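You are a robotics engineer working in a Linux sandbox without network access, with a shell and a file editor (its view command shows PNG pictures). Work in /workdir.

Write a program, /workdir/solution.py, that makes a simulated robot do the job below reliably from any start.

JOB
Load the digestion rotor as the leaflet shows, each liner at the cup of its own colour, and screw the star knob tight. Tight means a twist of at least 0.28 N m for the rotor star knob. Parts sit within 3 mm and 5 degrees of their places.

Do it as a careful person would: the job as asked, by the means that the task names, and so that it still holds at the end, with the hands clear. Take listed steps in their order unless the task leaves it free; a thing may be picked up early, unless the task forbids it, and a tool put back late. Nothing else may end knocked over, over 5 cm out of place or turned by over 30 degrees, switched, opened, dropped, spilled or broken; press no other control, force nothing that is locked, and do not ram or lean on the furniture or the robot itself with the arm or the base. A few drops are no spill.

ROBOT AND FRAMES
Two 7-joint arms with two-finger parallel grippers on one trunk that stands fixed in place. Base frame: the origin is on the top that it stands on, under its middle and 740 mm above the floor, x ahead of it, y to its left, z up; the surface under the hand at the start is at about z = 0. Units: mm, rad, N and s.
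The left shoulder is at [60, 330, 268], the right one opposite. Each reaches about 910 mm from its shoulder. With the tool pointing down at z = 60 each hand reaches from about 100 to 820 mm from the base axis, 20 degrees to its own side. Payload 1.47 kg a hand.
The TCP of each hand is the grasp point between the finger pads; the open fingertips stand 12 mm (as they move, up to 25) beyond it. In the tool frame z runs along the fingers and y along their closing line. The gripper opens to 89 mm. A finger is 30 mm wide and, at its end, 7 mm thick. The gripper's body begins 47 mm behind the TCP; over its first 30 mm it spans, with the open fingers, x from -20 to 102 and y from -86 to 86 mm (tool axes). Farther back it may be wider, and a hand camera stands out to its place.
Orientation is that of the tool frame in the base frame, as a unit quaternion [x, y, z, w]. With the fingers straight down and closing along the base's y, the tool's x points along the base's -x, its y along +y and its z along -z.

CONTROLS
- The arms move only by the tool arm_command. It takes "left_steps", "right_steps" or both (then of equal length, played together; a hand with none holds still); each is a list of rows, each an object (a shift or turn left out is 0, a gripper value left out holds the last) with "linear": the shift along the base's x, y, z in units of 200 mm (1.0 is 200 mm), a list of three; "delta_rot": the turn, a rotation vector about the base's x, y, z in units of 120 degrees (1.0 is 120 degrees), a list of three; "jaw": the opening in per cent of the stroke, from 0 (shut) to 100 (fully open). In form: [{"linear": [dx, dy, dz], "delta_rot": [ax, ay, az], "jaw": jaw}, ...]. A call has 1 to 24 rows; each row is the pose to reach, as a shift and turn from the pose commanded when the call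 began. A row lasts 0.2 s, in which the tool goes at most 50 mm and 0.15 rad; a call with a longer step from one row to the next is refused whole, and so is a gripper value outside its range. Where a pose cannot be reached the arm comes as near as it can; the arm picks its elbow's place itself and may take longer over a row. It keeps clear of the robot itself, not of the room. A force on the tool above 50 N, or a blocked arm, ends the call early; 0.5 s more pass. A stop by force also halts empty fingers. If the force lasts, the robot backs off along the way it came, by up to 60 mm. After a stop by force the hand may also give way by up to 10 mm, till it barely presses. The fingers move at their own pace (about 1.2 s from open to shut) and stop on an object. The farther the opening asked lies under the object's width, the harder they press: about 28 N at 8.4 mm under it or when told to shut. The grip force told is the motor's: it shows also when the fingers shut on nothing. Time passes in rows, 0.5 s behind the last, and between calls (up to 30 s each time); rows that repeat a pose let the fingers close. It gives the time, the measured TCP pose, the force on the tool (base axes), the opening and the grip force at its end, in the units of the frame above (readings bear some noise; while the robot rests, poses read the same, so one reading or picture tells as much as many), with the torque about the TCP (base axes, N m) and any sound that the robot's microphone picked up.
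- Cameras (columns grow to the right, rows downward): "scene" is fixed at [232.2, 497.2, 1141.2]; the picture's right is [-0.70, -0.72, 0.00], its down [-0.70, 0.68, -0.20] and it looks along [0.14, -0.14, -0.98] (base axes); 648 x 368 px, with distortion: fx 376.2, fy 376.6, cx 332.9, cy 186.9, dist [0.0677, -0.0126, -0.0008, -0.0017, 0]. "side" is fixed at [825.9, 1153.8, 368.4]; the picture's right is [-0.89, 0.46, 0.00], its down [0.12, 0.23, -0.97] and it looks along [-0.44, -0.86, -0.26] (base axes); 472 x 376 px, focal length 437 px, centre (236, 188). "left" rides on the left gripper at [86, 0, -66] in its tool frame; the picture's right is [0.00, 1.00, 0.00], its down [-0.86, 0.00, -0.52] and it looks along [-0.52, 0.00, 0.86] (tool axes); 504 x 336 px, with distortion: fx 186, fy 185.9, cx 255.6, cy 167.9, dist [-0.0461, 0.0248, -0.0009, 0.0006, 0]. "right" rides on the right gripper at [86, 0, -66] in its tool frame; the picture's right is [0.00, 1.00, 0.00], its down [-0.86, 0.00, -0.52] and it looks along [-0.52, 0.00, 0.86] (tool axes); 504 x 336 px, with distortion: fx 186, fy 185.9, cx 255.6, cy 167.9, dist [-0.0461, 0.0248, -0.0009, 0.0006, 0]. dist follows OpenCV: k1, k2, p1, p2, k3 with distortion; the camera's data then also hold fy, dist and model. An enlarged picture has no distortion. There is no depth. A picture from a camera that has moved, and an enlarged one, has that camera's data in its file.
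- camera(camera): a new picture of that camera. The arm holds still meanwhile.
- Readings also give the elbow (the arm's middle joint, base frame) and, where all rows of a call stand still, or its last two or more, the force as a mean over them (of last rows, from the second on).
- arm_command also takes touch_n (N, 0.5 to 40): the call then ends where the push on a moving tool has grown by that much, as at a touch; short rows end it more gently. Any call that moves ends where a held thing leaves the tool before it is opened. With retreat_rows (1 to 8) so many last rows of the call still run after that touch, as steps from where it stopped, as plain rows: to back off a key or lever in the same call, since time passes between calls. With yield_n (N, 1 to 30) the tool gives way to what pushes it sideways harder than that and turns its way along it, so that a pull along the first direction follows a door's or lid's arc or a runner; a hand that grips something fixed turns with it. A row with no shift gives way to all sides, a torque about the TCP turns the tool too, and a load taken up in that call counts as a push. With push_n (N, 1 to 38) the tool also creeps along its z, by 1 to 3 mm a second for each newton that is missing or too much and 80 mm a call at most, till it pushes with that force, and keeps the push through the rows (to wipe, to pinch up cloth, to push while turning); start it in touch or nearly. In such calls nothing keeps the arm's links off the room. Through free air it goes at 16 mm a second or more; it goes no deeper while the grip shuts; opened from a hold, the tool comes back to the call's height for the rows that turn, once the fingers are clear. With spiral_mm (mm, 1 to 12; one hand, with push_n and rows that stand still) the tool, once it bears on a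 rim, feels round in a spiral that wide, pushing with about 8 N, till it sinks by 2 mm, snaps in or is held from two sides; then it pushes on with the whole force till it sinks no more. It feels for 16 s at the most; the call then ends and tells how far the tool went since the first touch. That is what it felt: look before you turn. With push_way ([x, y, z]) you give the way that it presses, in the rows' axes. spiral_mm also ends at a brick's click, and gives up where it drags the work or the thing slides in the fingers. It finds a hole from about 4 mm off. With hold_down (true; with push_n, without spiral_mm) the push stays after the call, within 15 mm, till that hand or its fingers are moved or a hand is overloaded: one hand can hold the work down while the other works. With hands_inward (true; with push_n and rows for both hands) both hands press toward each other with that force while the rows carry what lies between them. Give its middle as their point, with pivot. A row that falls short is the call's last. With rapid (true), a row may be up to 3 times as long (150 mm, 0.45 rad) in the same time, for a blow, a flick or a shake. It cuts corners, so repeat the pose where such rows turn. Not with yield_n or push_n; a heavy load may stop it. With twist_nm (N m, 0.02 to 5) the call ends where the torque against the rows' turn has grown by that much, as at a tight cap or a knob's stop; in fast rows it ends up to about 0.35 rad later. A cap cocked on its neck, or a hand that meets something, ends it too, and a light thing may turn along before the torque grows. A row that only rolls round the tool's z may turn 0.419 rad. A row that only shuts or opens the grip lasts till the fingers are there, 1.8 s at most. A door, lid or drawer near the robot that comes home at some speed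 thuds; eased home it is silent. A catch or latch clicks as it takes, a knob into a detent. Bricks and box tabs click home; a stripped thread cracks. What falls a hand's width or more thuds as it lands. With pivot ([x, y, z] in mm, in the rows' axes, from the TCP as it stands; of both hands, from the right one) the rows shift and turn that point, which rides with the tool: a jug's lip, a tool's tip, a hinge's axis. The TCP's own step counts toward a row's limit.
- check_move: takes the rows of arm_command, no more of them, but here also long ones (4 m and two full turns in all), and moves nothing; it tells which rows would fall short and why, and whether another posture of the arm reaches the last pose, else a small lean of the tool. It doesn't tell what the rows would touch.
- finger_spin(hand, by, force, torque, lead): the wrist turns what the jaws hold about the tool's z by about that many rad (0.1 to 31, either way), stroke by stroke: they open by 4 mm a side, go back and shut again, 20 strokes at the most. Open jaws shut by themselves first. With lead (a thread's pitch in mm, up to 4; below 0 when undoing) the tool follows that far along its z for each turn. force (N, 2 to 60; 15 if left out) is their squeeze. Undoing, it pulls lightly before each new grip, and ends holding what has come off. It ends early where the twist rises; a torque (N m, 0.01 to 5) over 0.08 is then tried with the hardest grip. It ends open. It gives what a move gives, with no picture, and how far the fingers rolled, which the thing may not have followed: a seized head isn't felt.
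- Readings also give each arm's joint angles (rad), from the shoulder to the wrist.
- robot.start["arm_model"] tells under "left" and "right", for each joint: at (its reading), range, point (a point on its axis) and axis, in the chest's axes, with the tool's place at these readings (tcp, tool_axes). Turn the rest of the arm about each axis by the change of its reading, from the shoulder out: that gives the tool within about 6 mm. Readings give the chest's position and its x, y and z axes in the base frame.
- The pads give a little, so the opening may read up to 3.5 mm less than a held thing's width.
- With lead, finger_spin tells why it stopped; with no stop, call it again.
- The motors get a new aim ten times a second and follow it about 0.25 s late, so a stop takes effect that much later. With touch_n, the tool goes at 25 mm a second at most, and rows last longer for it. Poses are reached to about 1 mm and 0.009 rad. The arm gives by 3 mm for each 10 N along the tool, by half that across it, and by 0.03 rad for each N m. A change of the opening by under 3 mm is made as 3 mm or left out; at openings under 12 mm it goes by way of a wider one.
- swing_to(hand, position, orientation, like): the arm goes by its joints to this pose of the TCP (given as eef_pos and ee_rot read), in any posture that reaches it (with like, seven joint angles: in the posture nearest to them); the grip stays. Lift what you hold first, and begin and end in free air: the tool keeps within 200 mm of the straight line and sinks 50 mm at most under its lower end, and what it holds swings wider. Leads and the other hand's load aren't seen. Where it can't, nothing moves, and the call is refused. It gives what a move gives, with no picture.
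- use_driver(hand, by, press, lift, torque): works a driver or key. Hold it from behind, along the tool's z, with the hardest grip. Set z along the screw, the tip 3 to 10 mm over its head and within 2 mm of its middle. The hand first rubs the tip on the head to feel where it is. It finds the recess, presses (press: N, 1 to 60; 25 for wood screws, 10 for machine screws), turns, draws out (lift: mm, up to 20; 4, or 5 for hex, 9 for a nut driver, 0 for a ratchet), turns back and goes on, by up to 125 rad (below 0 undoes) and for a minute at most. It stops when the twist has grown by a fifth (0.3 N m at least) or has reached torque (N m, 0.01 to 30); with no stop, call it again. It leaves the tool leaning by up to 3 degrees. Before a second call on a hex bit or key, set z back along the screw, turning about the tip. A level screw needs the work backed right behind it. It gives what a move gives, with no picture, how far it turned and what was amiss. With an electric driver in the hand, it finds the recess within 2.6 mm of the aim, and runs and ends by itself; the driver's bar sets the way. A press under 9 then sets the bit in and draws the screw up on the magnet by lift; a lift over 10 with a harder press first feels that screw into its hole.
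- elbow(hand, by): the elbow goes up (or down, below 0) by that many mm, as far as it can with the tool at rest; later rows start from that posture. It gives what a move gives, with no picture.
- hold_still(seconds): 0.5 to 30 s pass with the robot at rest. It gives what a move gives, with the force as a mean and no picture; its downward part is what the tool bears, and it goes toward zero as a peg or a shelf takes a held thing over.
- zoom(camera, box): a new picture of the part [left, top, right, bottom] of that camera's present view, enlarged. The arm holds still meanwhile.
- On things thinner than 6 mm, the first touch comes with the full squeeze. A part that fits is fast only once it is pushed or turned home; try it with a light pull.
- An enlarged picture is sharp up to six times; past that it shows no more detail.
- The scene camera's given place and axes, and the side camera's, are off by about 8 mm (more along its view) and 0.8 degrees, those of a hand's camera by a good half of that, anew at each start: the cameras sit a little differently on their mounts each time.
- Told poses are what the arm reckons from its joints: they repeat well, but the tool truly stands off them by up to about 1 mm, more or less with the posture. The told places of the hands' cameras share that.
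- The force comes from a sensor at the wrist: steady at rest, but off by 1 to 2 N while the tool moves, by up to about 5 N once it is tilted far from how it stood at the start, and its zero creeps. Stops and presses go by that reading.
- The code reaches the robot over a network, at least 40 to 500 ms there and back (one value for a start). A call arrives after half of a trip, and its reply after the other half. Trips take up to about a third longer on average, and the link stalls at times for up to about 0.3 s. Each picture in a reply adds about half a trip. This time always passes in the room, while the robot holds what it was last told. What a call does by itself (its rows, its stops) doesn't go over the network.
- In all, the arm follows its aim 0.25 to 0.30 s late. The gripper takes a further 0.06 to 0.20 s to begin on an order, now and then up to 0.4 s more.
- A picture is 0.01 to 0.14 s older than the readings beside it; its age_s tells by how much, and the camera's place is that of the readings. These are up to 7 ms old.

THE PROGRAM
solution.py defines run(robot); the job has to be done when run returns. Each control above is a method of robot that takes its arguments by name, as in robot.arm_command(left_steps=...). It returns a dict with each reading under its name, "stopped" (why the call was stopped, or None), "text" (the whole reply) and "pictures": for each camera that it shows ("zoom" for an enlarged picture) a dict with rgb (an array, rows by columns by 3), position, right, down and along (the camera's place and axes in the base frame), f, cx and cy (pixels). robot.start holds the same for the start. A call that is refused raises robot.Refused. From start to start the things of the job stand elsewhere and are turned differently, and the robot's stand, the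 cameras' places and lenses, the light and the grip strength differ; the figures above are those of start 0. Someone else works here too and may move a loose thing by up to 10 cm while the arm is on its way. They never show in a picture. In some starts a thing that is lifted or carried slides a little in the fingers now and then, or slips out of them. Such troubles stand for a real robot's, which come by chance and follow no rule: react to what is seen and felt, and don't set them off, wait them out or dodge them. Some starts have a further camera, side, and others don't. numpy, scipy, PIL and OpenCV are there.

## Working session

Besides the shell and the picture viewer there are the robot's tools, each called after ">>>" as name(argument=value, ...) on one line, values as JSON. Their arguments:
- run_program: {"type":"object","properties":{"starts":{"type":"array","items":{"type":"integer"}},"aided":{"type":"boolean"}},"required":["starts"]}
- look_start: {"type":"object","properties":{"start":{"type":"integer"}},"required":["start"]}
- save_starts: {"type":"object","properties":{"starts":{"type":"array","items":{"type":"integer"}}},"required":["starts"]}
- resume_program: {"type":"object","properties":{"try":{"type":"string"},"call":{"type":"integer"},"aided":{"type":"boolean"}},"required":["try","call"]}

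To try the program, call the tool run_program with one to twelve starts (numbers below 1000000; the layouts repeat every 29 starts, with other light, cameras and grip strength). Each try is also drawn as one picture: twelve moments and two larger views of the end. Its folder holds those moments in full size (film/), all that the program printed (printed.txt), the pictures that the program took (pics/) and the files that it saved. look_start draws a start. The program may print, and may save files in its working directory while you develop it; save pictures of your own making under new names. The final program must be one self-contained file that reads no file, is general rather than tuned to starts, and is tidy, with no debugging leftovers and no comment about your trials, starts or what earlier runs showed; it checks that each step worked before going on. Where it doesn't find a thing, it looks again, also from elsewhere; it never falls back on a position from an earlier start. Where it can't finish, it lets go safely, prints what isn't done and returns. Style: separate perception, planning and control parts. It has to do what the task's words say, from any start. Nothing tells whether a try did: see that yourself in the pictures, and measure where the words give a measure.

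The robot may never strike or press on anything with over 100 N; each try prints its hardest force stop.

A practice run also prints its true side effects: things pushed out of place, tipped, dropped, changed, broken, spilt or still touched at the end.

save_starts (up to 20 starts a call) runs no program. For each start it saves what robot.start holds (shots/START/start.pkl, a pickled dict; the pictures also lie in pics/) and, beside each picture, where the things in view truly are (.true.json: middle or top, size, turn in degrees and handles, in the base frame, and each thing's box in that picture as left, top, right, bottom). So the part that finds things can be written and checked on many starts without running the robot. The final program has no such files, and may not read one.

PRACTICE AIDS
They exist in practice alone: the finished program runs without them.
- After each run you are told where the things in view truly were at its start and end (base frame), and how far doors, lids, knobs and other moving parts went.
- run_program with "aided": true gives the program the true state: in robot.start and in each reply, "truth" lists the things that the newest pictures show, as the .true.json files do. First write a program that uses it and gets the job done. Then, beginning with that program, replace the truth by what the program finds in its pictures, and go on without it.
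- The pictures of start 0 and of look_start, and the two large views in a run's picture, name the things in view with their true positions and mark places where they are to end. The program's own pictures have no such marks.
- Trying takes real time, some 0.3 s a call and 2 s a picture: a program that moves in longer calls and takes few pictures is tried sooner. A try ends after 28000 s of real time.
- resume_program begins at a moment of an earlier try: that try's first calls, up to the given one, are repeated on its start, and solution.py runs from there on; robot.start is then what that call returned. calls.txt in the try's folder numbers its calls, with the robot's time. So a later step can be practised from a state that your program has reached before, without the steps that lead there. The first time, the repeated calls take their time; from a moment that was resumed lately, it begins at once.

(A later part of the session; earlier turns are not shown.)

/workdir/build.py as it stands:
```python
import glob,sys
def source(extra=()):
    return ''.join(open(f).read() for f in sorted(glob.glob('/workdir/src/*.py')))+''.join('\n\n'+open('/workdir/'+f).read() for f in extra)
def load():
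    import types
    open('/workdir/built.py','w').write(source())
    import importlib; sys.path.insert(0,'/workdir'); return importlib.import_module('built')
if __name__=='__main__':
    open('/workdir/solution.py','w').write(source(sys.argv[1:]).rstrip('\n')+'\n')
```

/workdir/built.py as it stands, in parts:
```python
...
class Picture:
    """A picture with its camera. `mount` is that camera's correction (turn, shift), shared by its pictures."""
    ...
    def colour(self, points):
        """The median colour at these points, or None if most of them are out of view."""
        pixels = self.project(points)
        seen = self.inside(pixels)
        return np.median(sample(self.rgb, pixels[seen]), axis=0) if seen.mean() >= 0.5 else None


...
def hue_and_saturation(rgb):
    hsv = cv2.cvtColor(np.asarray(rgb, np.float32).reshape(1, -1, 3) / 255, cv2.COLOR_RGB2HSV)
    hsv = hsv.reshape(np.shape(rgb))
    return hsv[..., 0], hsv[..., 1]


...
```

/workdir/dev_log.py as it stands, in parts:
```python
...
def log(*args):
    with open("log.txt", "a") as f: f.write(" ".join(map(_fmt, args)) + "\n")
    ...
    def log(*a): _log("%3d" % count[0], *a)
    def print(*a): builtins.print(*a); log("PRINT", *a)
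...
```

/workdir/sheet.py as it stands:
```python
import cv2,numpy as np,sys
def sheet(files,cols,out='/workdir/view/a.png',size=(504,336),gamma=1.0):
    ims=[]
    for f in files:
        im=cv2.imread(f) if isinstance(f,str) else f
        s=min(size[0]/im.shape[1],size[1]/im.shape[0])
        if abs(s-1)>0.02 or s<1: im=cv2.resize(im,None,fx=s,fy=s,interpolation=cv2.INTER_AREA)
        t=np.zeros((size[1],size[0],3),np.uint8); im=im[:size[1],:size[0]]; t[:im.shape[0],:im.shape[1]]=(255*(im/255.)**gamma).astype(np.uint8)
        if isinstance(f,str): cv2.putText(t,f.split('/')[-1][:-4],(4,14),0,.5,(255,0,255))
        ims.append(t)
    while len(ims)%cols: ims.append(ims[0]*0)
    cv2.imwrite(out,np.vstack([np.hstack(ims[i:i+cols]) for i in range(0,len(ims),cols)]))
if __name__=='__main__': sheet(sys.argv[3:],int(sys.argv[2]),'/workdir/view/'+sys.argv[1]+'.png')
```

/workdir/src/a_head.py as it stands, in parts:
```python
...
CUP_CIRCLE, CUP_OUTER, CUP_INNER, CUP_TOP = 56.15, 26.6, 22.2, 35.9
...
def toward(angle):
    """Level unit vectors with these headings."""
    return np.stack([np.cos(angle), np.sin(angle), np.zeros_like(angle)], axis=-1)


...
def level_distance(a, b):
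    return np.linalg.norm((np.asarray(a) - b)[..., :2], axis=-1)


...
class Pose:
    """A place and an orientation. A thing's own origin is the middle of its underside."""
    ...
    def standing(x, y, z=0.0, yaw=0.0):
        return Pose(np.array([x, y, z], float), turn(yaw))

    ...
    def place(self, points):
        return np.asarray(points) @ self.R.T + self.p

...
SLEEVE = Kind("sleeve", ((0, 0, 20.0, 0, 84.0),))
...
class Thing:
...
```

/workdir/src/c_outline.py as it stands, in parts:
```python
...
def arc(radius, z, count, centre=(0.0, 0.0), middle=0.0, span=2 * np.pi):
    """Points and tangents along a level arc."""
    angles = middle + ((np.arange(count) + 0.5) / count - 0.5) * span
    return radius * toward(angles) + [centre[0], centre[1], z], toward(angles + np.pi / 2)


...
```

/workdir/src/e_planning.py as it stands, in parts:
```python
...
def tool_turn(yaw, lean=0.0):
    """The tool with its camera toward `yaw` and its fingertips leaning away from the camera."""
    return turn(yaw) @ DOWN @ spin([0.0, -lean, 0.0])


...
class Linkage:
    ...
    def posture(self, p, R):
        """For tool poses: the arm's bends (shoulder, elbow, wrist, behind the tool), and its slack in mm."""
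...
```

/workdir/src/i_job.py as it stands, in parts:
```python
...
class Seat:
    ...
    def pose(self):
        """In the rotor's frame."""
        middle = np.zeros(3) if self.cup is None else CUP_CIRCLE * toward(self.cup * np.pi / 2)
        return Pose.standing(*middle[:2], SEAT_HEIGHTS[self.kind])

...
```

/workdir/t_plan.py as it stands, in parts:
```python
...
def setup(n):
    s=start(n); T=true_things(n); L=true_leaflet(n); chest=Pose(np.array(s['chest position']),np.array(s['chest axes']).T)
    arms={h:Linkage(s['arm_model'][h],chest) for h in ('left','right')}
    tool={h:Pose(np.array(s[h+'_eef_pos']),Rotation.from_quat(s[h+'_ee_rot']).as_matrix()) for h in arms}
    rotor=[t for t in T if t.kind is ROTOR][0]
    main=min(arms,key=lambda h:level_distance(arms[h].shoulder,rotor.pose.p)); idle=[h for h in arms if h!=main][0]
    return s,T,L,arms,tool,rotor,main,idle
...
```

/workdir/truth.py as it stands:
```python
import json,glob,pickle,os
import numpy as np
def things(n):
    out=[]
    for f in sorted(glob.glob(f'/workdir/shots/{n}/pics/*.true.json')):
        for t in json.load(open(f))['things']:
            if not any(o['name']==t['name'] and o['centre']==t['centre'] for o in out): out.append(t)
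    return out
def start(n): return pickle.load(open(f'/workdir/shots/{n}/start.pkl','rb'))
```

View /workdir/runs/012_start5/film.png

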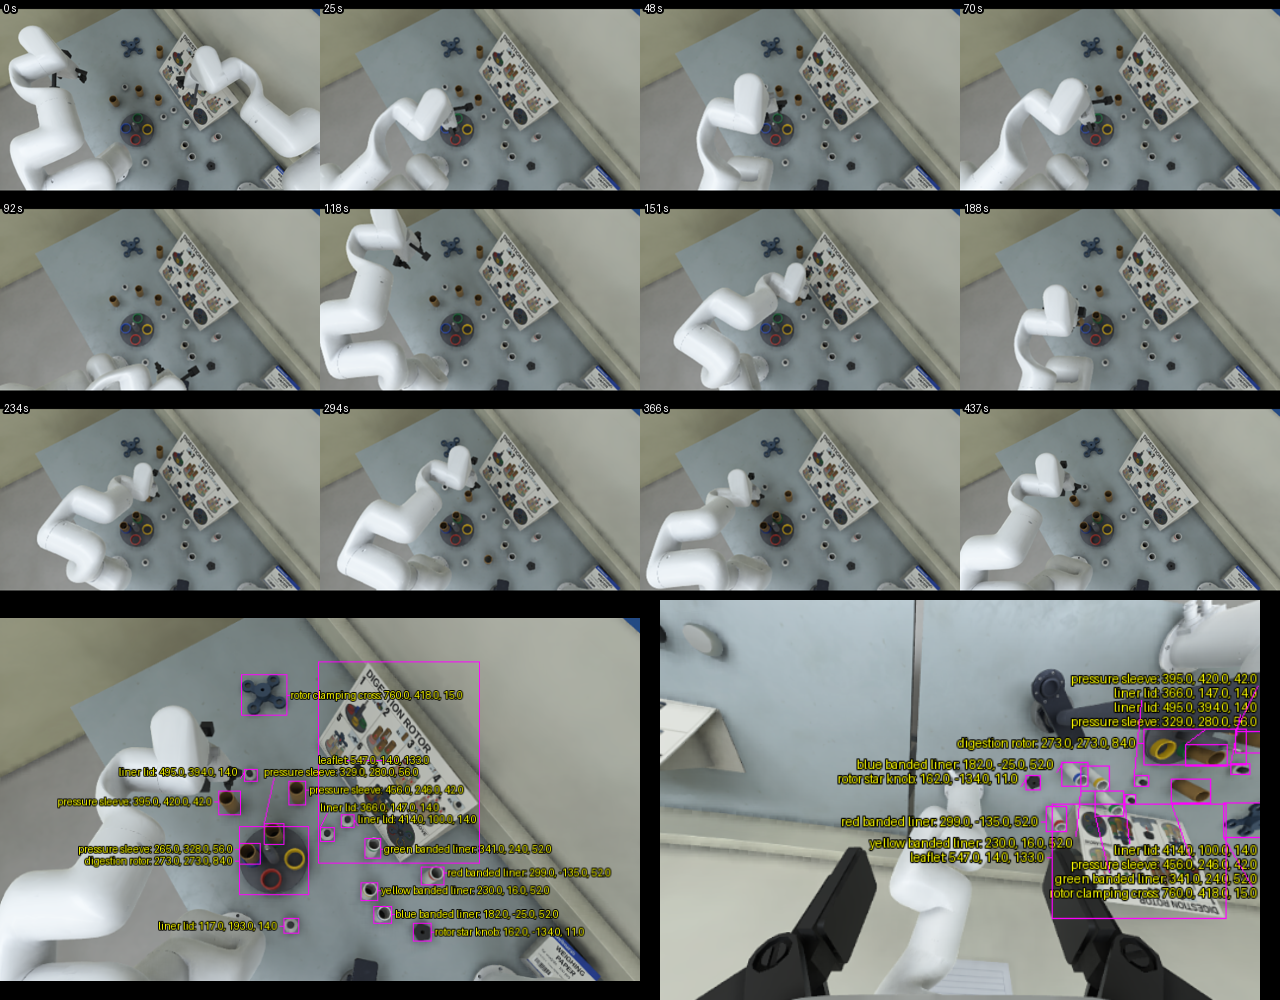

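```bash
cd /workdir; cat t_plan.py; cat devlib.py; grep -E "parts|choice|PRINT" runs/012_start6/log.txt | cut -c1-700
```

```text
from devlib import *
import time,sys
def setup(n):
    s=start(n); T=true_things(n); L=true_leaflet(n); chest=Pose(np.array(s['chest position']),np.array(s['chest axes']).T)
    arms={h:Linkage(s['arm_model'][h],chest) for h in ('left','right')}
    tool={h:Pose(np.array(s[h+'_eef_pos']),Rotation.from_quat(s[h+'_ee_rot']).as_matrix()) for h in arms}
    rotor=[t for t in T if t.kind is ROTOR][0]
    main=min(arms,key=lambda h:level_distance(arms[h].shoulder,rotor.pose.p)); idle=[h for h in arms if h!=main][0]
    return s,T,L,arms,tool,rotor,main,idle
if __name__=='__main__':
  for n in range(29):
    if n==24: continue
    t0=time.time()
    s,T,L,arms,tool,rotor,main,idle=setup(n)
    room=Room([rotor]+MAST+arms[main].shape(tool[main],np.array(s[main+'_elbow'])),L,30)
    el=arms[idle].posture(tool[idle].p,tool[idle].R)
    way=None
    for k,g in enumerate(parking_poses(arms[idle],room,rotor.pose.p)):
        way=plan_way(arms[idle],room,tool[idle],g,hand_skin(FULL_GAP))
        if way is not None: break
    print(n,main,'elbow err',np.linalg.norm(el[0][1]-s[idle+'_elbow']).round(),'park',k,polar(arms[idle],g)[:3],[len(l) for l in way or []],'%.1f'%(time.time()-t0),end=' ')
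    room=Room(T+MAST+arms[idle].shape(g,arms[idle].posture(g.p,g.R)[0][1]),L,5)
    out=[]
    for t in T:
        if t.kind is ROTOR: continue
        r=[(v[0][0]-.25*abs(l),l) for l in LEANS for v in [pick_poses(arms[main],room,t,np.radians(l))] if v]
        b=max(r) if r else None
        if b is None or b[1]!=0 or b[0]<10: out.append((t.kind.name,int(level_distance(t.pose.p,arms[main].shoulder)),b and (round(float(b[0])),b[1])))
    print(out,'%.1f'%(time.time()-t0))
import build; build.load()
from built import *
import json,pickle,glob,os
from truth import things,start
from sheet import sheet
np.set_printoptions(precision=2,suppress=True,linewidth=170)
def kind_of(name):
    for k in (LID,SLEEVE,CROSS,KNOB,LINER):
        if name.endswith(k.name): return k
    return ROTOR if name=='digestion rotor' else None
def true_things(n):
    out=[]
    for t in things(n):
        k=kind_of(t['name'])
        if k: out.append(Thing(k,Pose.standing(*t['centre'][:2],yaw=np.radians(t['yaw']+(45 if k in (ROTOR,CROSS) else 0))),t['name'].split()[0] if k is LINER else None))
    return out
def true_leaflet(n):
    l=[x for x in things(n) if x['name']=='leaflet']
    if not l: return Pose.standing(505,255,yaw=-np.pi/2)
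    a=np.radians(l[0]['yaw']); return Pose(np.array(l[0]['centre'][:2]+[0])-96.5*turn(a)[:,1],turn(a))
def draw(pic,ts,others=(),im=None):
    im=np.ascontiguousarray(pic.rgb[...,::-1]).copy() if im is None else im
    for t in ts:
        P,_=outline(pic,t,others)
        for u in pic.project(t.pose.place(P)): cv2.circle(im,(int(u[0]*8),int(u[1]*8)),5,(255,0,255),-1,cv2.LINE_AA,3)
        u=pic.project(t.pose.p); cv2.putText(im,f'{t.kind.name} {t.score:.2f} {t.colour or ""}',(int(np.clip(u[0],0,400)),int(np.clip(u[1],24,330))),0,.4,(0,255,255))
    return im
 44 parts [[sleeve None [257.00 461.00]] [liner yellow [336.00 112.00]] [liner red [401.00 52.00]] [liner green [404.00 137.00]] [sleeve None [165.00 312.00]] [lid None [456.00 -62.00]] [lid None [200.00 568.00]] [cross None [247.00 680.00]] [lid None [162.00 228.00]] [sleeve None [510.00 555.00]] [lid None [72.00 154.00]] [liner blue [268.00 60.00]] [sleeve None [94.00 246.00]] [knob None [229.00 -27.00]]] []
 44 choice [[15.90 True] [15.90 True]]
 62 choice [[12.30 True]]
 80 choice [[9.70 True]]
 99 PRINT Not done: the part for the sleeve at the yellow cup is out of the hand's reach
```

```bash
cd /workdir; cat > t_reach.py <<'EOF'
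from devlib import *
from t_plan import setup
s,T,L,arms,tool,rotor,main,idle=setup(5)
a=arms['left']; print(a.shoulder,a.upper,a.fore,a.back,a.aside)
print(np.array(s['arm_model']['left']['range']).round(2).tolist())
for lean in (0,10,20,30):
  out=[]
  for z in (25,60,97,130,160,200,240,280,330):
    for r in range(60,300,2):
        t=Pose(a.shoulder*[1,1,0]+[r,0,z],tool_turn(0,np.radians(lean)))
        if a.posture(t.p,t.R)[1]>0: out.append((z,r)); break
  print(lean,out)
for n in range(29):
    if n==24: continue
    s,T,L,arms,tool,rotor,main,idle=setup(n)
    cups=rotor.pose.place(CUP_CIRCLE*toward(np.arange(4)*np.pi/2))
    print(n,main,'rotor',int(level_distance(rotor.pose.p,arms[main].shoulder)),'near cup',int(level_distance(cups,arms[main].shoulder).min()),'other arm far cup',int(level_distance(cups,arms[idle].shoulder).max()),'near parts',[(t.kind.name,int(level_distance(t.pose.p,arms[main].shoulder)),int(level_distance(t.pose.p,arms[idle].shoulder))) for t in T if level_distance(t.pose.p,arms[main].shoulder)<165])
EOF
python3 t_reach.py
```

```text
[ 60.  330.  267.9] 297.7209095780812 351.1282529219202 246.78061000000002 75.96894449726094
[[-3.05, 3.05], [-2.02, 2.06], [-3.05, 3.05], [-0.05, 3.16], [-3.05, 3.05], [-1.66, 3.11], [-3.05, 3.05]]
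0 [(25, 220), (60, 216), (97, 200), (130, 172), (160, 122), (200, 122), (240, 122), (280, 122), (330, 122)]
10 [(25, 176), (60, 168), (97, 148), (130, 116), (160, 80), (200, 80), (240, 80), (280, 80), (330, 80)]
20 [(25, 132), (60, 124), (97, 102), (130, 68), (160, 60), (200, 60), (240, 60), (280, 60), (330, 60)]
30 [(25, 88), (60, 80), (97, 62), (130, 60), (160, 60), (200, 60), (240, 60), (280, 60), (330, 60)]
0 left rotor 384 near cup 335 other arm far cup 647 near parts [('lid', 145, 672)]
1 left rotor 307 near cup 259 other arm far cup 639 near parts [('lid', 142, 559)]
2 left rotor 308 near cup 258 other arm far cup 647 near parts [('lid', 127, 592), ('liner', 144, 525)]
3 left rotor 308 near cup 259 other arm far cup 647 near parts [('lid', 157, 532)]
4 left rotor 210 near cup 166 other arm far cup 682 near parts []
5 left rotor 220 near cup 170 other arm far cup 689 near parts [('lid', 148, 526)]
6 left rotor 277 near cup 236 other arm far cup 720 near parts [('sleeve', 91, 576), ('sleeve', 107, 650), ('lid', 145, 566)]
7 left rotor 279 near cup 229 other arm far cup 655 near parts [('lid', 153, 538), ('lid', 161, 505)]
8 left rotor 313 near cup 264 other arm far cup 656 near parts [('sleeve', 130, 545)]
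9 left rotor 276 near cup 222 other arm far cup 647 near parts []
10 right rotor 209 near cup 173 other arm far cup 725 near parts [('sleeve', 139, 521)]
11 left rotor 320 near cup 271 other arm far cup 625 near parts [('lid', 147, 735)]
12 left rotor 230 near cup 175 other arm far cup 623 near parts [('lid', 155, 754)]
13 left rotor 199 near cup 160 other arm far cup 574 near parts []
14 right rotor 311 near cup 261 other arm far cup 679 near parts [('sleeve', 128, 531)]
15 left rotor 293 near cup 246 other arm far cup 662 near parts []
16 left rotor 305 near cup 253 other arm far cup 660 near parts [('liner', 163, 502), ('lid', 163, 704)]
17 left rotor 299 near cup 248 other arm far cup 668 near parts []
18 left rotor 374 near cup 332 other arm far cup 611 near parts [('lid', 143, 558)]
19 left rotor 299 near cup 248 other arm far cup 632 near parts [('sleeve', 157, 684), ('lid', 107, 606)]
20 left rotor 311 near cup 266 other arm far cup 624 near parts [('liner', 106, 634), ('lid', 133, 534)]
21 right rotor 312 near cup 267 other arm far cup 619 near parts [('sleeve', 147, 513), ('sleeve', 136, 657)]
22 left rotor 292 near cup 251 other arm far cup 599 near parts [('lid', 160, 647)]
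23 left rotor 308 near cup 259 other arm far cup 647 near parts [('lid', 114, 616)]
25 left rotor 349 near cup 297 other arm far cup 629 near parts []
26 left rotor 312 near cup 261 other arm far cup 658 near parts [('sleeve', 123, 679)]
27 left rotor 212 near cup 162 other arm far cup 668 near parts []
28 left rotor 303 near cup 257 other arm far cup 616 near parts [('lid', 129, 631)]
```

```bash
cd /workdir; ls runs/012_start5/pics | head -8; ls runs/012_start5/pics | wc -l; ls runs/012_start5/pics | grep -E "^0?9[0-9]"; cat runs/012_start5/pics/$(ls runs/012_start5/pics | grep json | sed -n 12p); echo; sed -n 90,95p runs/012_start5/calls.txt; grep hint runs/012_start5/log.txt | awk '{print $3,$7,$8,$9,$10,$11}' | head -60 | column -c 200
```

```text
000_left.json
000_left.png
000_right.json
000_right.png
000_scene.json
000_scene.png
000_side.json
000_side.png
188
090_left.json
090_left.png
091_zoom.json
091_zoom.png
094_left.json
094_left.png
095_zoom.json
095_zoom.png
096_zoom.json
096_zoom.png
098_left.json
098_left.png
{"position": [204.6, 219.3, 416.5], "right": [-0.6257, 0.78, 0.0029], "down": [0.6665, 0.5327, 0.5215], "along": [0.4052, 0.3283, -0.8533], "f": 1071.6, "cx": 859.4, "cy": 534.1, "age_s": 0.044}
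90 134.5 s arm_command
91 138.8 s arm_command
92 142.8 s arm_command
93 143.0 s camera
94 144.6 s arm_command
95 144.8 s camerabash: column: command not found
```

```bash
cd /workdir; grep -B14 -A3 -E "PRINT" runs/012_start7/log.txt | grep -vE " pic |choice" | cut -c1-190 | head -50; echo; grep -B5 -A7 -E "PRINT loading" runs/012_start8/log.txt | grep -vE " pic |choice" | cut -c1-190
```

```text
315 pick cross None [636.21 459.52   0.  ] moved [0.98 0.61 0.  ] 0.83 [  0.22 590.67  35.65  -0.29   0.     0.     0.  ]
319 gripped 46.50 23.0 [-0.41  0.28  0.05] [0.3 0.2 0.5]
320 put cross 12.50 [ -0.41 278.88 158.51   0.42   0.    -0.01   0.  ]
322 held 0.87 shift [ 0.34  0.71 -0.69] turn [-0.04  0.11  0.05] gap 46.50
322 measure rotor 0.75 shift [ 0.3  -0.21 -0.  ] top [ 0.3  -0.21 -0.  ] tilt 0.00
324 held 0.88 shift [ 0.15 -0.27 -0.01] turn [-0.01  0.01  0.03] gap 46.50
324 measure rotor 0.75 shift [ 0.18 -0.02 -0.13] top [ 0.18 -0.02 -0.13] tilt 0.00
324   off [ 0.11 -0.01 99.82] 0.15 [ 0.57 -0.7  -0.12  2.55 -0.09  1.29  0.51]
326     [call 326 arm_command] stopped in row 8 (left hand): the force on the tool changed by as much as was asked; the commanded pose now lies on the row's line, as far along as the tool go
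326   down True short 28.12 [ 0.45 -0.33 28.12] [-0.2  0.  -1.2] 46.50
327 PRINT loading of the cross: the part stopped 28 mm short of its seat
328 put cross 13.02 [ -0.41 280.06 159.08   0.42   0.01  -0.01   0.  ]
330 held 0.88 shift [-0.34  0.12  0.17] turn [-0.03 -0.04 -0.06] gap 46.50
330 measure rotor 0.78 shift [-0.06 -0.04  0.07] top [-0.06 -0.04  0.07] tilt 0.00
332 held 0.87 shift [0.41 0.04 0.13] turn [-0.09 -0.07 -0.04] gap 46.50
332 measure rotor 0.76 shift [-0.03  0.25  0.05] top [-0.03  0.25  0.05] tilt 0.00
332   off [-0.08 -0.33 99.01] 0.36 [ 0.57 -0.7  -0.12  2.55 -0.09  1.29  0.51]
334     [call 334 arm_command] stopped in row 8 (left hand): the force on the tool changed by as much as was asked; the commanded pose now lies on the row's line, as far along as the tool go
334   down True short 28.11 [ 0.31 -0.33 28.11] [-0.2  0.5 -0.9] 46.50
335 PRINT loading of the cross: the part stopped 28 mm short of its seat
336 put cross 12.77 [ -0.41 280.11 158.89   0.42   0.    -0.     0.  ]
338 held 0.88 shift [ 0.03  0.04 -0.37] turn [ 0.12 -0.03  0.  ] gap 46.50
--
right_ee_ro
425   turned 0.04 0.03 8.05 [-0.22  0.48  0.34] 42.00 [-0.3 -0.8 -0.1] [-0.01 -0.15  0.41] 0.41
426   held 0.60 time: 699.5
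left_eef_pos: [315.7, 219.1, 185.2]
left_ee_rot: [0.853, -0.522, 0.001, -0.003]
left_contact_force: [-0.7, 0.3, 0.8]
left_mean force: [-0.33, -0.37, 0.32]
left_moment: [-0.13, 0.14, 0.6]
left_finger_gap: 42.0
left_finger_force: 24.7
left_joint angles: [0.648, -0.658, -0.22, 2.73, -0.161, 1.063, -0.55]
left_elbow: [-44.0, 422.9, 531.2]
right_eef_pos: [-184.0, -241.5, 569.3]
right_ee_rot
428 PRINT knob tightened to 0.41 N m
429 measure knob 0.91 [ 0.69  0.22 -8.47] 153.00 0.47
429 final knob [  0.21  -0.12 153.15]

241   seated lid at the red cup [ 0.75  0.05 -0.3 ] 0.13
244 pick lid None [312.76 -43.67   0.  ] moved [ 0.19 -0.11  0.  ] 0.89 [ -0.98 451.21  40.48  -0.43   0.     0.    -0.  ]
248 gripped 7.60 0.1 [-0.06 -0.03  0.02] [0.1 0.  0.1]
248 PRINT loading of the lid at the yellow cup: the fingers did not close on the part
251 gone lid [312.76 -43.67   0.  ] 0.03
252 hint lid [315.41  36.51] 0.81 0.89 None True True
255 pick lid None [315.98  36.71   0.  ] moved [-0.15  0.43  0.03] 0.90 [ -0.85 389.36  40.48   0.05   0.     0.     0.  ]
259 gripped 18.00 20.3 [ 0.52 -0.11 -0.38] [ 0.  -0.2  0.4]
260 put lid at the yellow cup 14.47 [ -0.51 264.97 149.77  -1.22  -0.     0.01   0.  ]
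262 held 0.75 shift [-1.26  0.07 -1.16] turn [-0.17  0.1  -0.  ] gap 18.00
```

```bash
cd /workdir; for s in 7 8 9 10; do echo == $s; grep -E "wrench|turned|  held [0-9.]+ time|measure knob|final" runs/012_start$s/log.txt | cut -c1-120 | awk '{ if ($2=="turned" && $3=="0.04") printf "%s ", $NF; else if ($2=="turned") printf "\n%s", $0; else printf "\n%s\n", $0 }' | tail -12; done
```

```text
== 7
405   turned 4.40 4.40 7.35 [-0.12 -0.22  0.05] 41.70 [-2.6  2.4  4.8] [-0.29 -0.04  0.06] 0.05
410   turned 2.42 2.42 7.93 [-0.42  0.28  0.32] 42.00 [-3.1  2.2  1.3] [0.07 0.15 0.03] 0.03
411   turned 1.98 0.10 7.95 [-0.42  0.28  0.35] 42.00 [ 0.4 -0.9  0. ] [0.15 0.05 0.  ] 0.000.15 -0.03 0.18 0.11 0.05 0.07 0.18 0.26 0.33 0.43 
422   held 0.21 time: 693.3
0.46 
424   held 0.28 time: 696.5
0.41 
426   held 0.60 time: 699.5

429 measure knob 0.91 [ 0.69  0.22 -8.47] 153.00 0.47

429 final knob [  0.21  -0.12 153.15]
== 8
371   turned 1.97 0.15 7.97 [-0.11  0.49 -0.37] 42.00 [-0.2  1.2  0.3] [-0.11 -0.01 -0.14] -0.120.14 0.13 0.16 0.08 0.16 0.27 0.37 0.24 0.29 0.36 0.44 
383   held 0.17 time: 605.8
0.46 
385   held 0.23 time: 608.8
0.73 
387   held 0.36 time: 611.7
0.47 
389   held 0.50 time: 614.7

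392 measure knob 0.90 [-0.07 -0.17 -7.98] 152.42 0.99

392 final knob [ -0.5    0.05 152.75]
== 9
357   turned 1.97 1.97 7.35 [ 0.01 -0.4   0.09] 42.00 [ 0.3 -2.7  0.9] [ 0.23 -0.12 -0.03] -0.03
362   turned 2.42 2.42 7.93 [ 0.01 -0.3   0.07] 42.00 [ 0.5 -1.9  0.8] [ 0.19 -0.1  -0.04] -0.04
363   turned 1.98 0.11 7.95 [ 0.01 -0.3   0.1 ] 42.00 [ 1.  -1.5  0.8] [ 0.31 -0.02 -0.1 ] -0.100.12 0.11 0.12 0.22 0.01 0.18 0.23 0.26 0.39 0.43 
375   held 0.23 time: 670.3
0.52 
377   held 0.05 time: 673.5
0.56 
379   held 0.47 time: 676.7

382 measure knob 0.93 [ 0.42  0.12 -7.89] 153.03 0.97

382 final knob [ -0.3   -0.4  152.91]
== 10
0.40 
395   held 0.11 time: 688.6
0.34 0.42 
398   held 0.36 time: 693.4
0.51 
400   held 0.23 time: 696.5
0.42 
402   held 0.43 time: 699.6

405 measure knob 0.94 [ 0.35  0.13 -8.55] 152.52 0.79

405 final knob [  0.2   -0.03 152.44]
```

```bash
cd /workdir; cat > solution.py <<'EOF'
import numpy as np
from scipy.spatial.transform import Rotation
def run(robot):
    def yaw(r):
        R=Rotation.from_quat(r['left_ee_rot']).as_matrix(); return np.arctan2(R[1,0],R[0,0])
    y0=yaw(robot.start)
    def stats(tag,n=12):
        rs=[robot.hold_still(seconds=0.5) for _ in range(n)]
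        m=np.array([r['left_moment'] for r in rs]); f=np.array([r['left_contact_force'] for r in rs])
        print(tag,'yaw %.3f'%(y0-yaw(rs[-1])),'Mz %.3f sd %.3f'%(m[:,2].mean(),m[:,2].std()),'sdxy',m[:,:2].std(0).round(2),'gap',rs[-1]['left_finger_gap'],rs[-1]['left_finger_force'],' '.join('%.2f'%v for v in m[:6,2]))
    stats('start')
    for i in range(12):
        robot.arm_command(left_steps=[{'delta_rot':[0,0,-0.05/np.radians(120)]}])
        stats(i)
    robot.arm_command(left_steps=[{'jaw':63}])
    stats('open')
EOF
```

```text
(no output)
```

>>> resume_program(try="runs/012_start7", call=411)

```text
start 7: the program ran to its end; ended at 873 s after 181 calls; force stops 0; side effects: none; picture: runs/013_start7/film.png
truly, at the start (base frame, mm): digestion rotor middle [316.0, 218.0, 84.0], turned -134.0 degrees; pressure sleeve middle [475.0, 258.0, 42.0], turned -18.0 degrees; red banded liner middle [244.0, -77.0, 52.0], turned -40.0 degrees; liner lid middle [144.0, 202.0, 14.0], turned 0.0 degrees; pressure sleeve middle [495.0, 583.0, 42.0], turned 145.0 degrees; yellow banded liner middle [398.0, 52.0, 52.0], turned -145.0 degrees; liner lid middle [564.0, 216.0, 14.0], turned -47.0 degrees; pressure sleeve middle [526.0, 378.0, 42.0], turned -127.0 degrees; green banded liner middle [268.0, 60.0, 52.0], turned -161.0 degrees; liner lid middle [453.0, 359.0, 14.0], turned -137.0 degrees; pressure sleeve middle [297.0, 415.0, 42.0], turned 116.0 degrees; blue banded liner middle [210.0, 23.0, 52.0], turned -2.0 degrees; liner lid middle [19.0, 174.0, 14.0], turned 29.0 degrees; rotor clamping cross middle [636.0, 459.0, 15.0], turned -139.0 degrees; rotor star knob middle [160.0, 97.0, 11.0], turned 82.0 degrees; leaflet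 middle [591.0, 27.0, 133.0], turned -133.0 degrees
truly, at the end (base frame, mm): digestion rotor middle [316.0, 218.0, 84.0], turned -135.0 degrees; pressure sleeve middle [317.0, 274.0, 56.0], turned 65.0 degrees; red banded liner middle [317.0, 274.0, 66.0], turned 88.0 degrees; liner lid middle [316.0, 162.0, 124.0], turned 27.0 degrees; pressure sleeve middle [316.0, 162.0, 56.0], turned 48.0 degrees; yellow banded liner middle [261.0, 218.0, 66.0], turned 105.0 degrees; liner lid middle [317.0, 274.0, 124.0], turned -8.0 degrees; pressure sleeve middle [372.0, 219.0, 56.0], turned -136.0 degrees; green banded liner middle [316.0, 162.0, 66.0], turned -173.0 degrees; liner lid middle [372.0, 218.0, 124.0], turned -169.0 degrees; pressure sleeve middle [260.0, 219.0, 56.0], turned -55.0 degrees; blue banded liner middle [372.0, 218.0, 66.0], turned 41.0 degrees; liner lid middle [261.0, 218.0, 124.0], turned 49.0 degrees; rotor clamping cross middle [316.0, 218.0, 138.0], turned -135.0 degrees; rotor star knob middle [316.0, 218.0, 164.0], turned -142.0 degrees; leaflet middle [591.0, 27.0, 133.0], turned -133.0 degrees
start yaw 0.003 Mz 0.017 sd 0.065 sdxy [0.09 0.12] gap 42.0 25.3 -0.04 0.01 0.11 0.10 -0.06 0.06
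0 yaw 0.047 Mz 0.037 sd 0.063 sdxy [0.09 0.13] gap 42.0 24.6 -0.02 0.14 0.08 -0.05 0.04 0.12
1 yaw 0.099 Mz 0.029 sd 0.081 sdxy [0.11 0.12] gap 42.0 25.0 -0.03 0.12 0.03 -0.01 0.17 -0.05
2 yaw 0.153 Mz 0.032 sd 0.110 sdxy [0.14 0.08] gap 42.0 24.9 0.17 -0.06 0.16 -0.09 0.17 -0.10
3 yaw 0.202 Mz 0.056 sd 0.111 sdxy [0.15 0.1 ] gap 41.7 24.7 0.27 0.05 -0.01 0.17 0.12 -0.10
4 yaw 0.247 Mz -0.023 sd 0.108 sdxy [0.07 0.11] gap 41.7 25.3 0.13 0.05 0.24 -0.01 -0.04 -0.14
5 yaw 0.297 Mz 0.129 sd 0.043 sdxy [0.04 0.04] gap 41.7 25.3 0.15 0.12 0.19 0.07 0.20 0.08
6 yaw 0.346 Mz 0.161 sd 0.067 sdxy [0.05 0.05] gap 42.0 25.1 0.30 0.17 0.12 0.21 0.23 0.09
7 yaw 0.394 Mz 0.196 sd 0.068 sdxy [0.06 0.05] gap 42.0 25.0 0.32 0.24 0.22 0.22 0.26 0.26
8 yaw 0.446 Mz 0.202 sd 0.188 sdxy [0.15 0.28] gap 42.0 25.1 0.59 0.10 0.24 0.28 0.29 -0.05
9 yaw 0.494 Mz 0.237 sd 0.185 sdxy [0.12 0.26] gap 42.0 24.9 0.41 0.43 0.56 0.15 0.32 0.28
10 yaw 0.542 Mz 0.377 sd 0.138 sdxy [0.04 0.25] gap 42.0 25.7 0.61 0.50 0.48 0.46 0.29 0.11
11 yaw 0.592 Mz 0.357 sd 0.132 sdxy [0.03 0.27] gap 42.3 26.0 0.67 0.35 0.29 0.46 0.32 0.26
open yaw 0.602 Mz 0.002 sd 0.006 sdxy [0.01 0.01] gap 55.5 0.1 0.00 0.01 0.00 0.01 0.00 0.00
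```

```bash
cd /workdir; cat > solution.py <<'EOF'
import numpy as np
from scipy.spatial.transform import Rotation
def run(robot):
    def yaw(r):
        R=Rotation.from_quat(r['left_ee_rot']).as_matrix(); return np.arctan2(R[1,0],R[0,0])
    y0=yaw(robot.start)
    def truth():
        t=robot.camera(camera='left')['truth']
        t=t['things'] if isinstance(t,dict) else t
        return [(x['name'][-5:],x.get('yaw',x.get('turn')),x['centre'][2]) for x in t if 'knob' in x['name'] or 'digestion' in x['name']]
    print(truth())
    for i in range(16):
        ms=[]
        for j in range(8):
            r=robot.arm_command(left_steps=[{'delta_rot':[0,0,-0.011/np.radians(120)]}])
            ms.append(r['left_moment'][2])
            if 'sound' in r['text'] or 'crack' in r['text']: print('SOUND',[l for l in r['text'].split('\n') if 'sound' in l or 'crack' in l])
        print('yaw %.3f'%((y0-yaw(r)+1)%(2*np.pi)-1),'Mz %.2f sd %.2f'%(np.mean(ms),np.std(ms)),r['left_finger_gap'],r['left_finger_force'],truth())
    robot.arm_command(left_steps=[{'jaw':63}])
    print(truth())
EOF
```

```text
(no output)
```

>>> resume_program(try="runs/012_start7", call=411, aided=true)

```text
start 7: the program ran to its end; ended at 791 s after 147 calls; force stops 0; side effects: none; picture: runs/014_start7/film.png
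truly, at the start (base frame, mm): digestion rotor middle [316.0, 218.0, 84.0], turned -134.0 degrees; pressure sleeve middle [475.0, 258.0, 42.0], turned -18.0 degrees; red banded liner middle [244.0, -77.0, 52.0], turned -40.0 degrees; liner lid middle [144.0, 202.0, 14.0], turned 0.0 degrees; pressure sleeve middle [495.0, 583.0, 42.0], turned 145.0 degrees; yellow banded liner middle [398.0, 52.0, 52.0], turned -145.0 degrees; liner lid middle [564.0, 216.0, 14.0], turned -47.0 degrees; pressure sleeve middle [526.0, 378.0, 42.0], turned -127.0 degrees; green banded liner middle [268.0, 60.0, 52.0], turned -161.0 degrees; liner lid middle [453.0, 359.0, 14.0], turned -137.0 degrees; pressure sleeve middle [297.0, 415.0, 42.0], turned 116.0 degrees; blue banded liner middle [210.0, 23.0, 52.0], turned -2.0 degrees; liner lid middle [19.0, 174.0, 14.0], turned 29.0 degrees; rotor clamping cross middle [636.0, 459.0, 15.0], turned -139.0 degrees; rotor star knob middle [160.0, 97.0, 11.0], turned 82.0 degrees; leaflet middle [591.0, 27.0, 133.0], turned -133.0 degrees
truly, at the end (base frame, mm): digestion rotor middle [316.0, 218.0, 84.0], turned -135.0 degrees; pressure sleeve middle [317.0, 274.0, 56.0], turned 65.0 degrees; red banded liner middle [317.0, 274.0, 66.0], turned 88.0 degrees; liner lid middle [316.0, 162.0, 124.0], turned 27.0 degrees; pressure sleeve middle [316.0, 162.0, 56.0], turned 48.0 degrees; yellow banded liner middle [261.0, 218.0, 66.0], turned 105.0 degrees; liner lid middle [317.0, 274.0, 124.0], turned -8.0 degrees; pressure sleeve middle [372.0, 219.0, 56.0], turned -136.0 degrees; green banded liner middle [316.0, 162.0, 66.0], turned -173.0 degrees; liner lid middle [372.0, 218.0, 124.0], turned -169.0 degrees; pressure sleeve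 middle [260.0, 219.0, 56.0], turned -55.0 degrees; blue banded liner middle [372.0, 219.0, 66.0], turned 41.0 degrees; liner lid middle [261.0, 218.0, 124.0], turned 49.0 degrees; rotor clamping cross middle [316.0, 218.0, 138.0], turned -135.0 degrees; rotor star knob middle [316.0, 218.0, 164.0], turned -146.0 degrees; leaflet middle [591.0, 27.0, 133.0], turned -133.0 degrees
[('rotor', -135.0, 84.0), (' knob', -112.0, 164.0)]
yaw 0.086 Mz 0.08 sd 0.07 42.0 24.7 [('rotor', -135.0, 84.0), (' knob', -116.0, 164.0)]
yaw 0.166 Mz 0.17 sd 0.06 41.7 25.2 [('rotor', -135.0, 84.0), (' knob', -121.0, 164.0)]
yaw 0.257 Mz 0.20 sd 0.08 41.7 24.7 [('rotor', -135.0, 84.0), (' knob', -126.0, 164.0)]
yaw 0.339 Mz 0.29 sd 0.12 42.0 24.5 [('rotor', -135.0, 84.0), (' knob', -131.0, 164.0)]
yaw 0.422 Mz 0.50 sd 0.09 42.0 24.7 [('rotor', -135.0, 84.0), (' knob', -135.0, 164.0)]
yaw 0.506 Mz 0.57 sd 0.10 42.3 26.6 [('rotor', -135.0, 84.0), (' knob', -138.0, 164.0)]
yaw 0.592 Mz 0.69 sd 0.04 42.9 27.1 [('rotor', -135.0, 84.0), (' knob', -140.0, 164.0)]
yaw 0.686 Mz 0.62 sd 0.13 43.5 28.5 [('rotor', -135.0, 84.0), (' knob', -141.0, 164.0)]
yaw 0.775 Mz 0.59 sd 0.03 43.5 28.2 [('rotor', -135.0, 84.0), (' knob', -142.0, 164.0)]
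yaw 0.866 Mz 0.48 sd 0.05 44.1 28.3 [('rotor', -135.0, 84.0), (' knob', -143.0, 164.0)]
yaw 0.953 Mz 0.40 sd 0.03 43.5 27.3 [('rotor', -135.0, 84.0), (' knob', -143.0, 164.0)]
yaw 1.053 Mz 0.27 sd 0.05 43.2 27.9 [('rotor', -135.0, 84.0), (' knob', -143.0, 164.0)]
yaw 1.144 Mz 0.14 sd 0.06 42.3 26.5 [('rotor', -135.0, 84.0), (' knob', -143.0, 164.0)]
yaw 1.209 Mz 0.42 sd 0.21 42.0 25.3 [('rotor', -135.0, 84.0), (' knob', -144.0, 164.0)]
yaw 1.296 Mz 0.66 sd 0.11 42.9 26.2 [('rotor', -135.0, 84.0), (' knob', -145.0, 164.0)]
yaw 1.390 Mz 0.61 sd 0.11 43.2 28.0 [('rotor', -135.0, 84.0), (' knob', -146.0, 164.0)]
[('rotor', -135.0, 84.0), (' knob', -146.0, 164.0)]
```

```bash
cd /workdir; cat > slides.py <<'EOF'
import sys,re,numpy as np
for d in sys.argv[1:]:
    out=[];sc=[];kind=''
    for l in open(d+'/log.txt'):
        m=re.match(r' *\d+ pick (\w+)',l)
        if m: kind=m.group(1)
        m=re.match(r' *(\d+) held ([\d.]+) shift \[(.*?)\] turn \[(.*?)\]',l)
        if m:
            s=np.array(m.group(3).split(),float);t=np.array(m.group(4).split(),float);sc.append(float(m.group(2)))
            if np.linalg.norm(s)>2.6 or np.linalg.norm(t[:2])>1.5 or sc[-1]<0.62: out.append((m.group(1),kind,sc[-1],s.round(1).tolist(),t.round(1).tolist()))
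    print(d,'min score %.2f'%min(sc or [0]),out)
EOF
python3 slides.py runs/011_* runs/012_*
cat > t_col.py <<'EOF'
from devlib import *
def load(f):
    j=json.load(open(f[:-3]+'json')); j['rgb']=cv2.imread(f)[...,::-1].copy(); return Picture(j)
pic=load('runs/012_start5/pics/094_left.png'); pic.mount[:]=[.01028,-.00594,-.00277,0,2.03,-1.2]
for xy in ((443.5,191),(474.7,303),(392.4,420.8)):
    t=Thing(SLEEVE,Pose.standing(*xy))
    rgb=pic.colour(t.pose.place(arc(18.7,84,24)[0])); print(rgb,hue_and_saturation(rgb) if rgb is not None else None)
im=cv2.imread('runs/012_start5/pics/094_left.png'); z=cv2.imread('runs/012_start5/pics/095_zoom.png'); 
cv2.imwrite('view/a.png',np.hstack([im,cv2.resize(z,(504,336))]))
EOF
python3 t_col.py
```

```text
runs/011_start1 min score 0.66 [('236', 'lid', 0.8, [-0.2, -0.3, -1.7], [-0.6, -2.9, -0.2]), ('253', 'lid', 0.66, [-1.9, 2.0, -1.7], [-0.3, 0.4, -0.0]), ('255', 'lid', 0.66, [1.4, -1.4, 0.4], [-1.2, -1.4, 0.1]), ('290', 'knob', 0.77, [-0.4, 1.3, -2.3], [0.2, 0.8, -1.2])]
runs/011_start2 min score 0.54 [('139', 'liner', 0.54, [-3.5, -0.3, -4.4], [-0.2, -1.2, 0.1]), ('141', 'liner', 0.8, [2.1, -0.5, 5.0], [0.3, 1.2, 0.6]), ('247', 'lid', 0.78, [-1.8, 1.8, -0.5], [0.3, 0.2, -0.0]), ('282', 'knob', 0.73, [-2.0, 2.0, -0.6], [0.4, -0.0, 0.4])]
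runs/011_start3 min score 0.66 []
runs/011_start4 min score 0.74 [('269', 'cross', 0.81, [-0.3, 0.1, -2.6], [-0.2, 0.2, -8.1])]
runs/012_start10 min score 0.73 [('290', 'lid', 0.73, [0.2, 0.7, -0.8], [4.0, -2.2, 0.4])]
runs/012_start5 min score 0.75 []
runs/012_start6 min score 0.78 []
runs/012_start7 min score 0.73 [('215', 'liner', 0.8, [-0.9, -0.2, -2.4], [-0.3, -0.2, -7.2])]
runs/012_start8 min score 0.71 [('129', 'sleeve', 0.8, [-1.5, 2.5, -2.2], [-1.2, -0.6, 6.2]), ('280', 'lid', 0.71, [-1.3, 2.2, -1.0], [0.2, 0.1, 0.1]), ('316', 'knob', 0.72, [1.1, 2.3, -1.3], [1.4, -0.5, -0.8])]
runs/012_start9 min score 0.75 [('90', 'sleeve', 0.84, [-3.3, -0.2, -1.6], [-0.0, 0.1, 7.7])]
[123.  109.5  89. ] (array(36.18, dtype=float32), array(0.28, dtype=float32))
[112.   98.5  78. ] (array(36.18, dtype=float32), array(0.3, dtype=float32))
[135.  122.5 105.5] (array(34.58, dtype=float32), array(0.22, dtype=float32))
```

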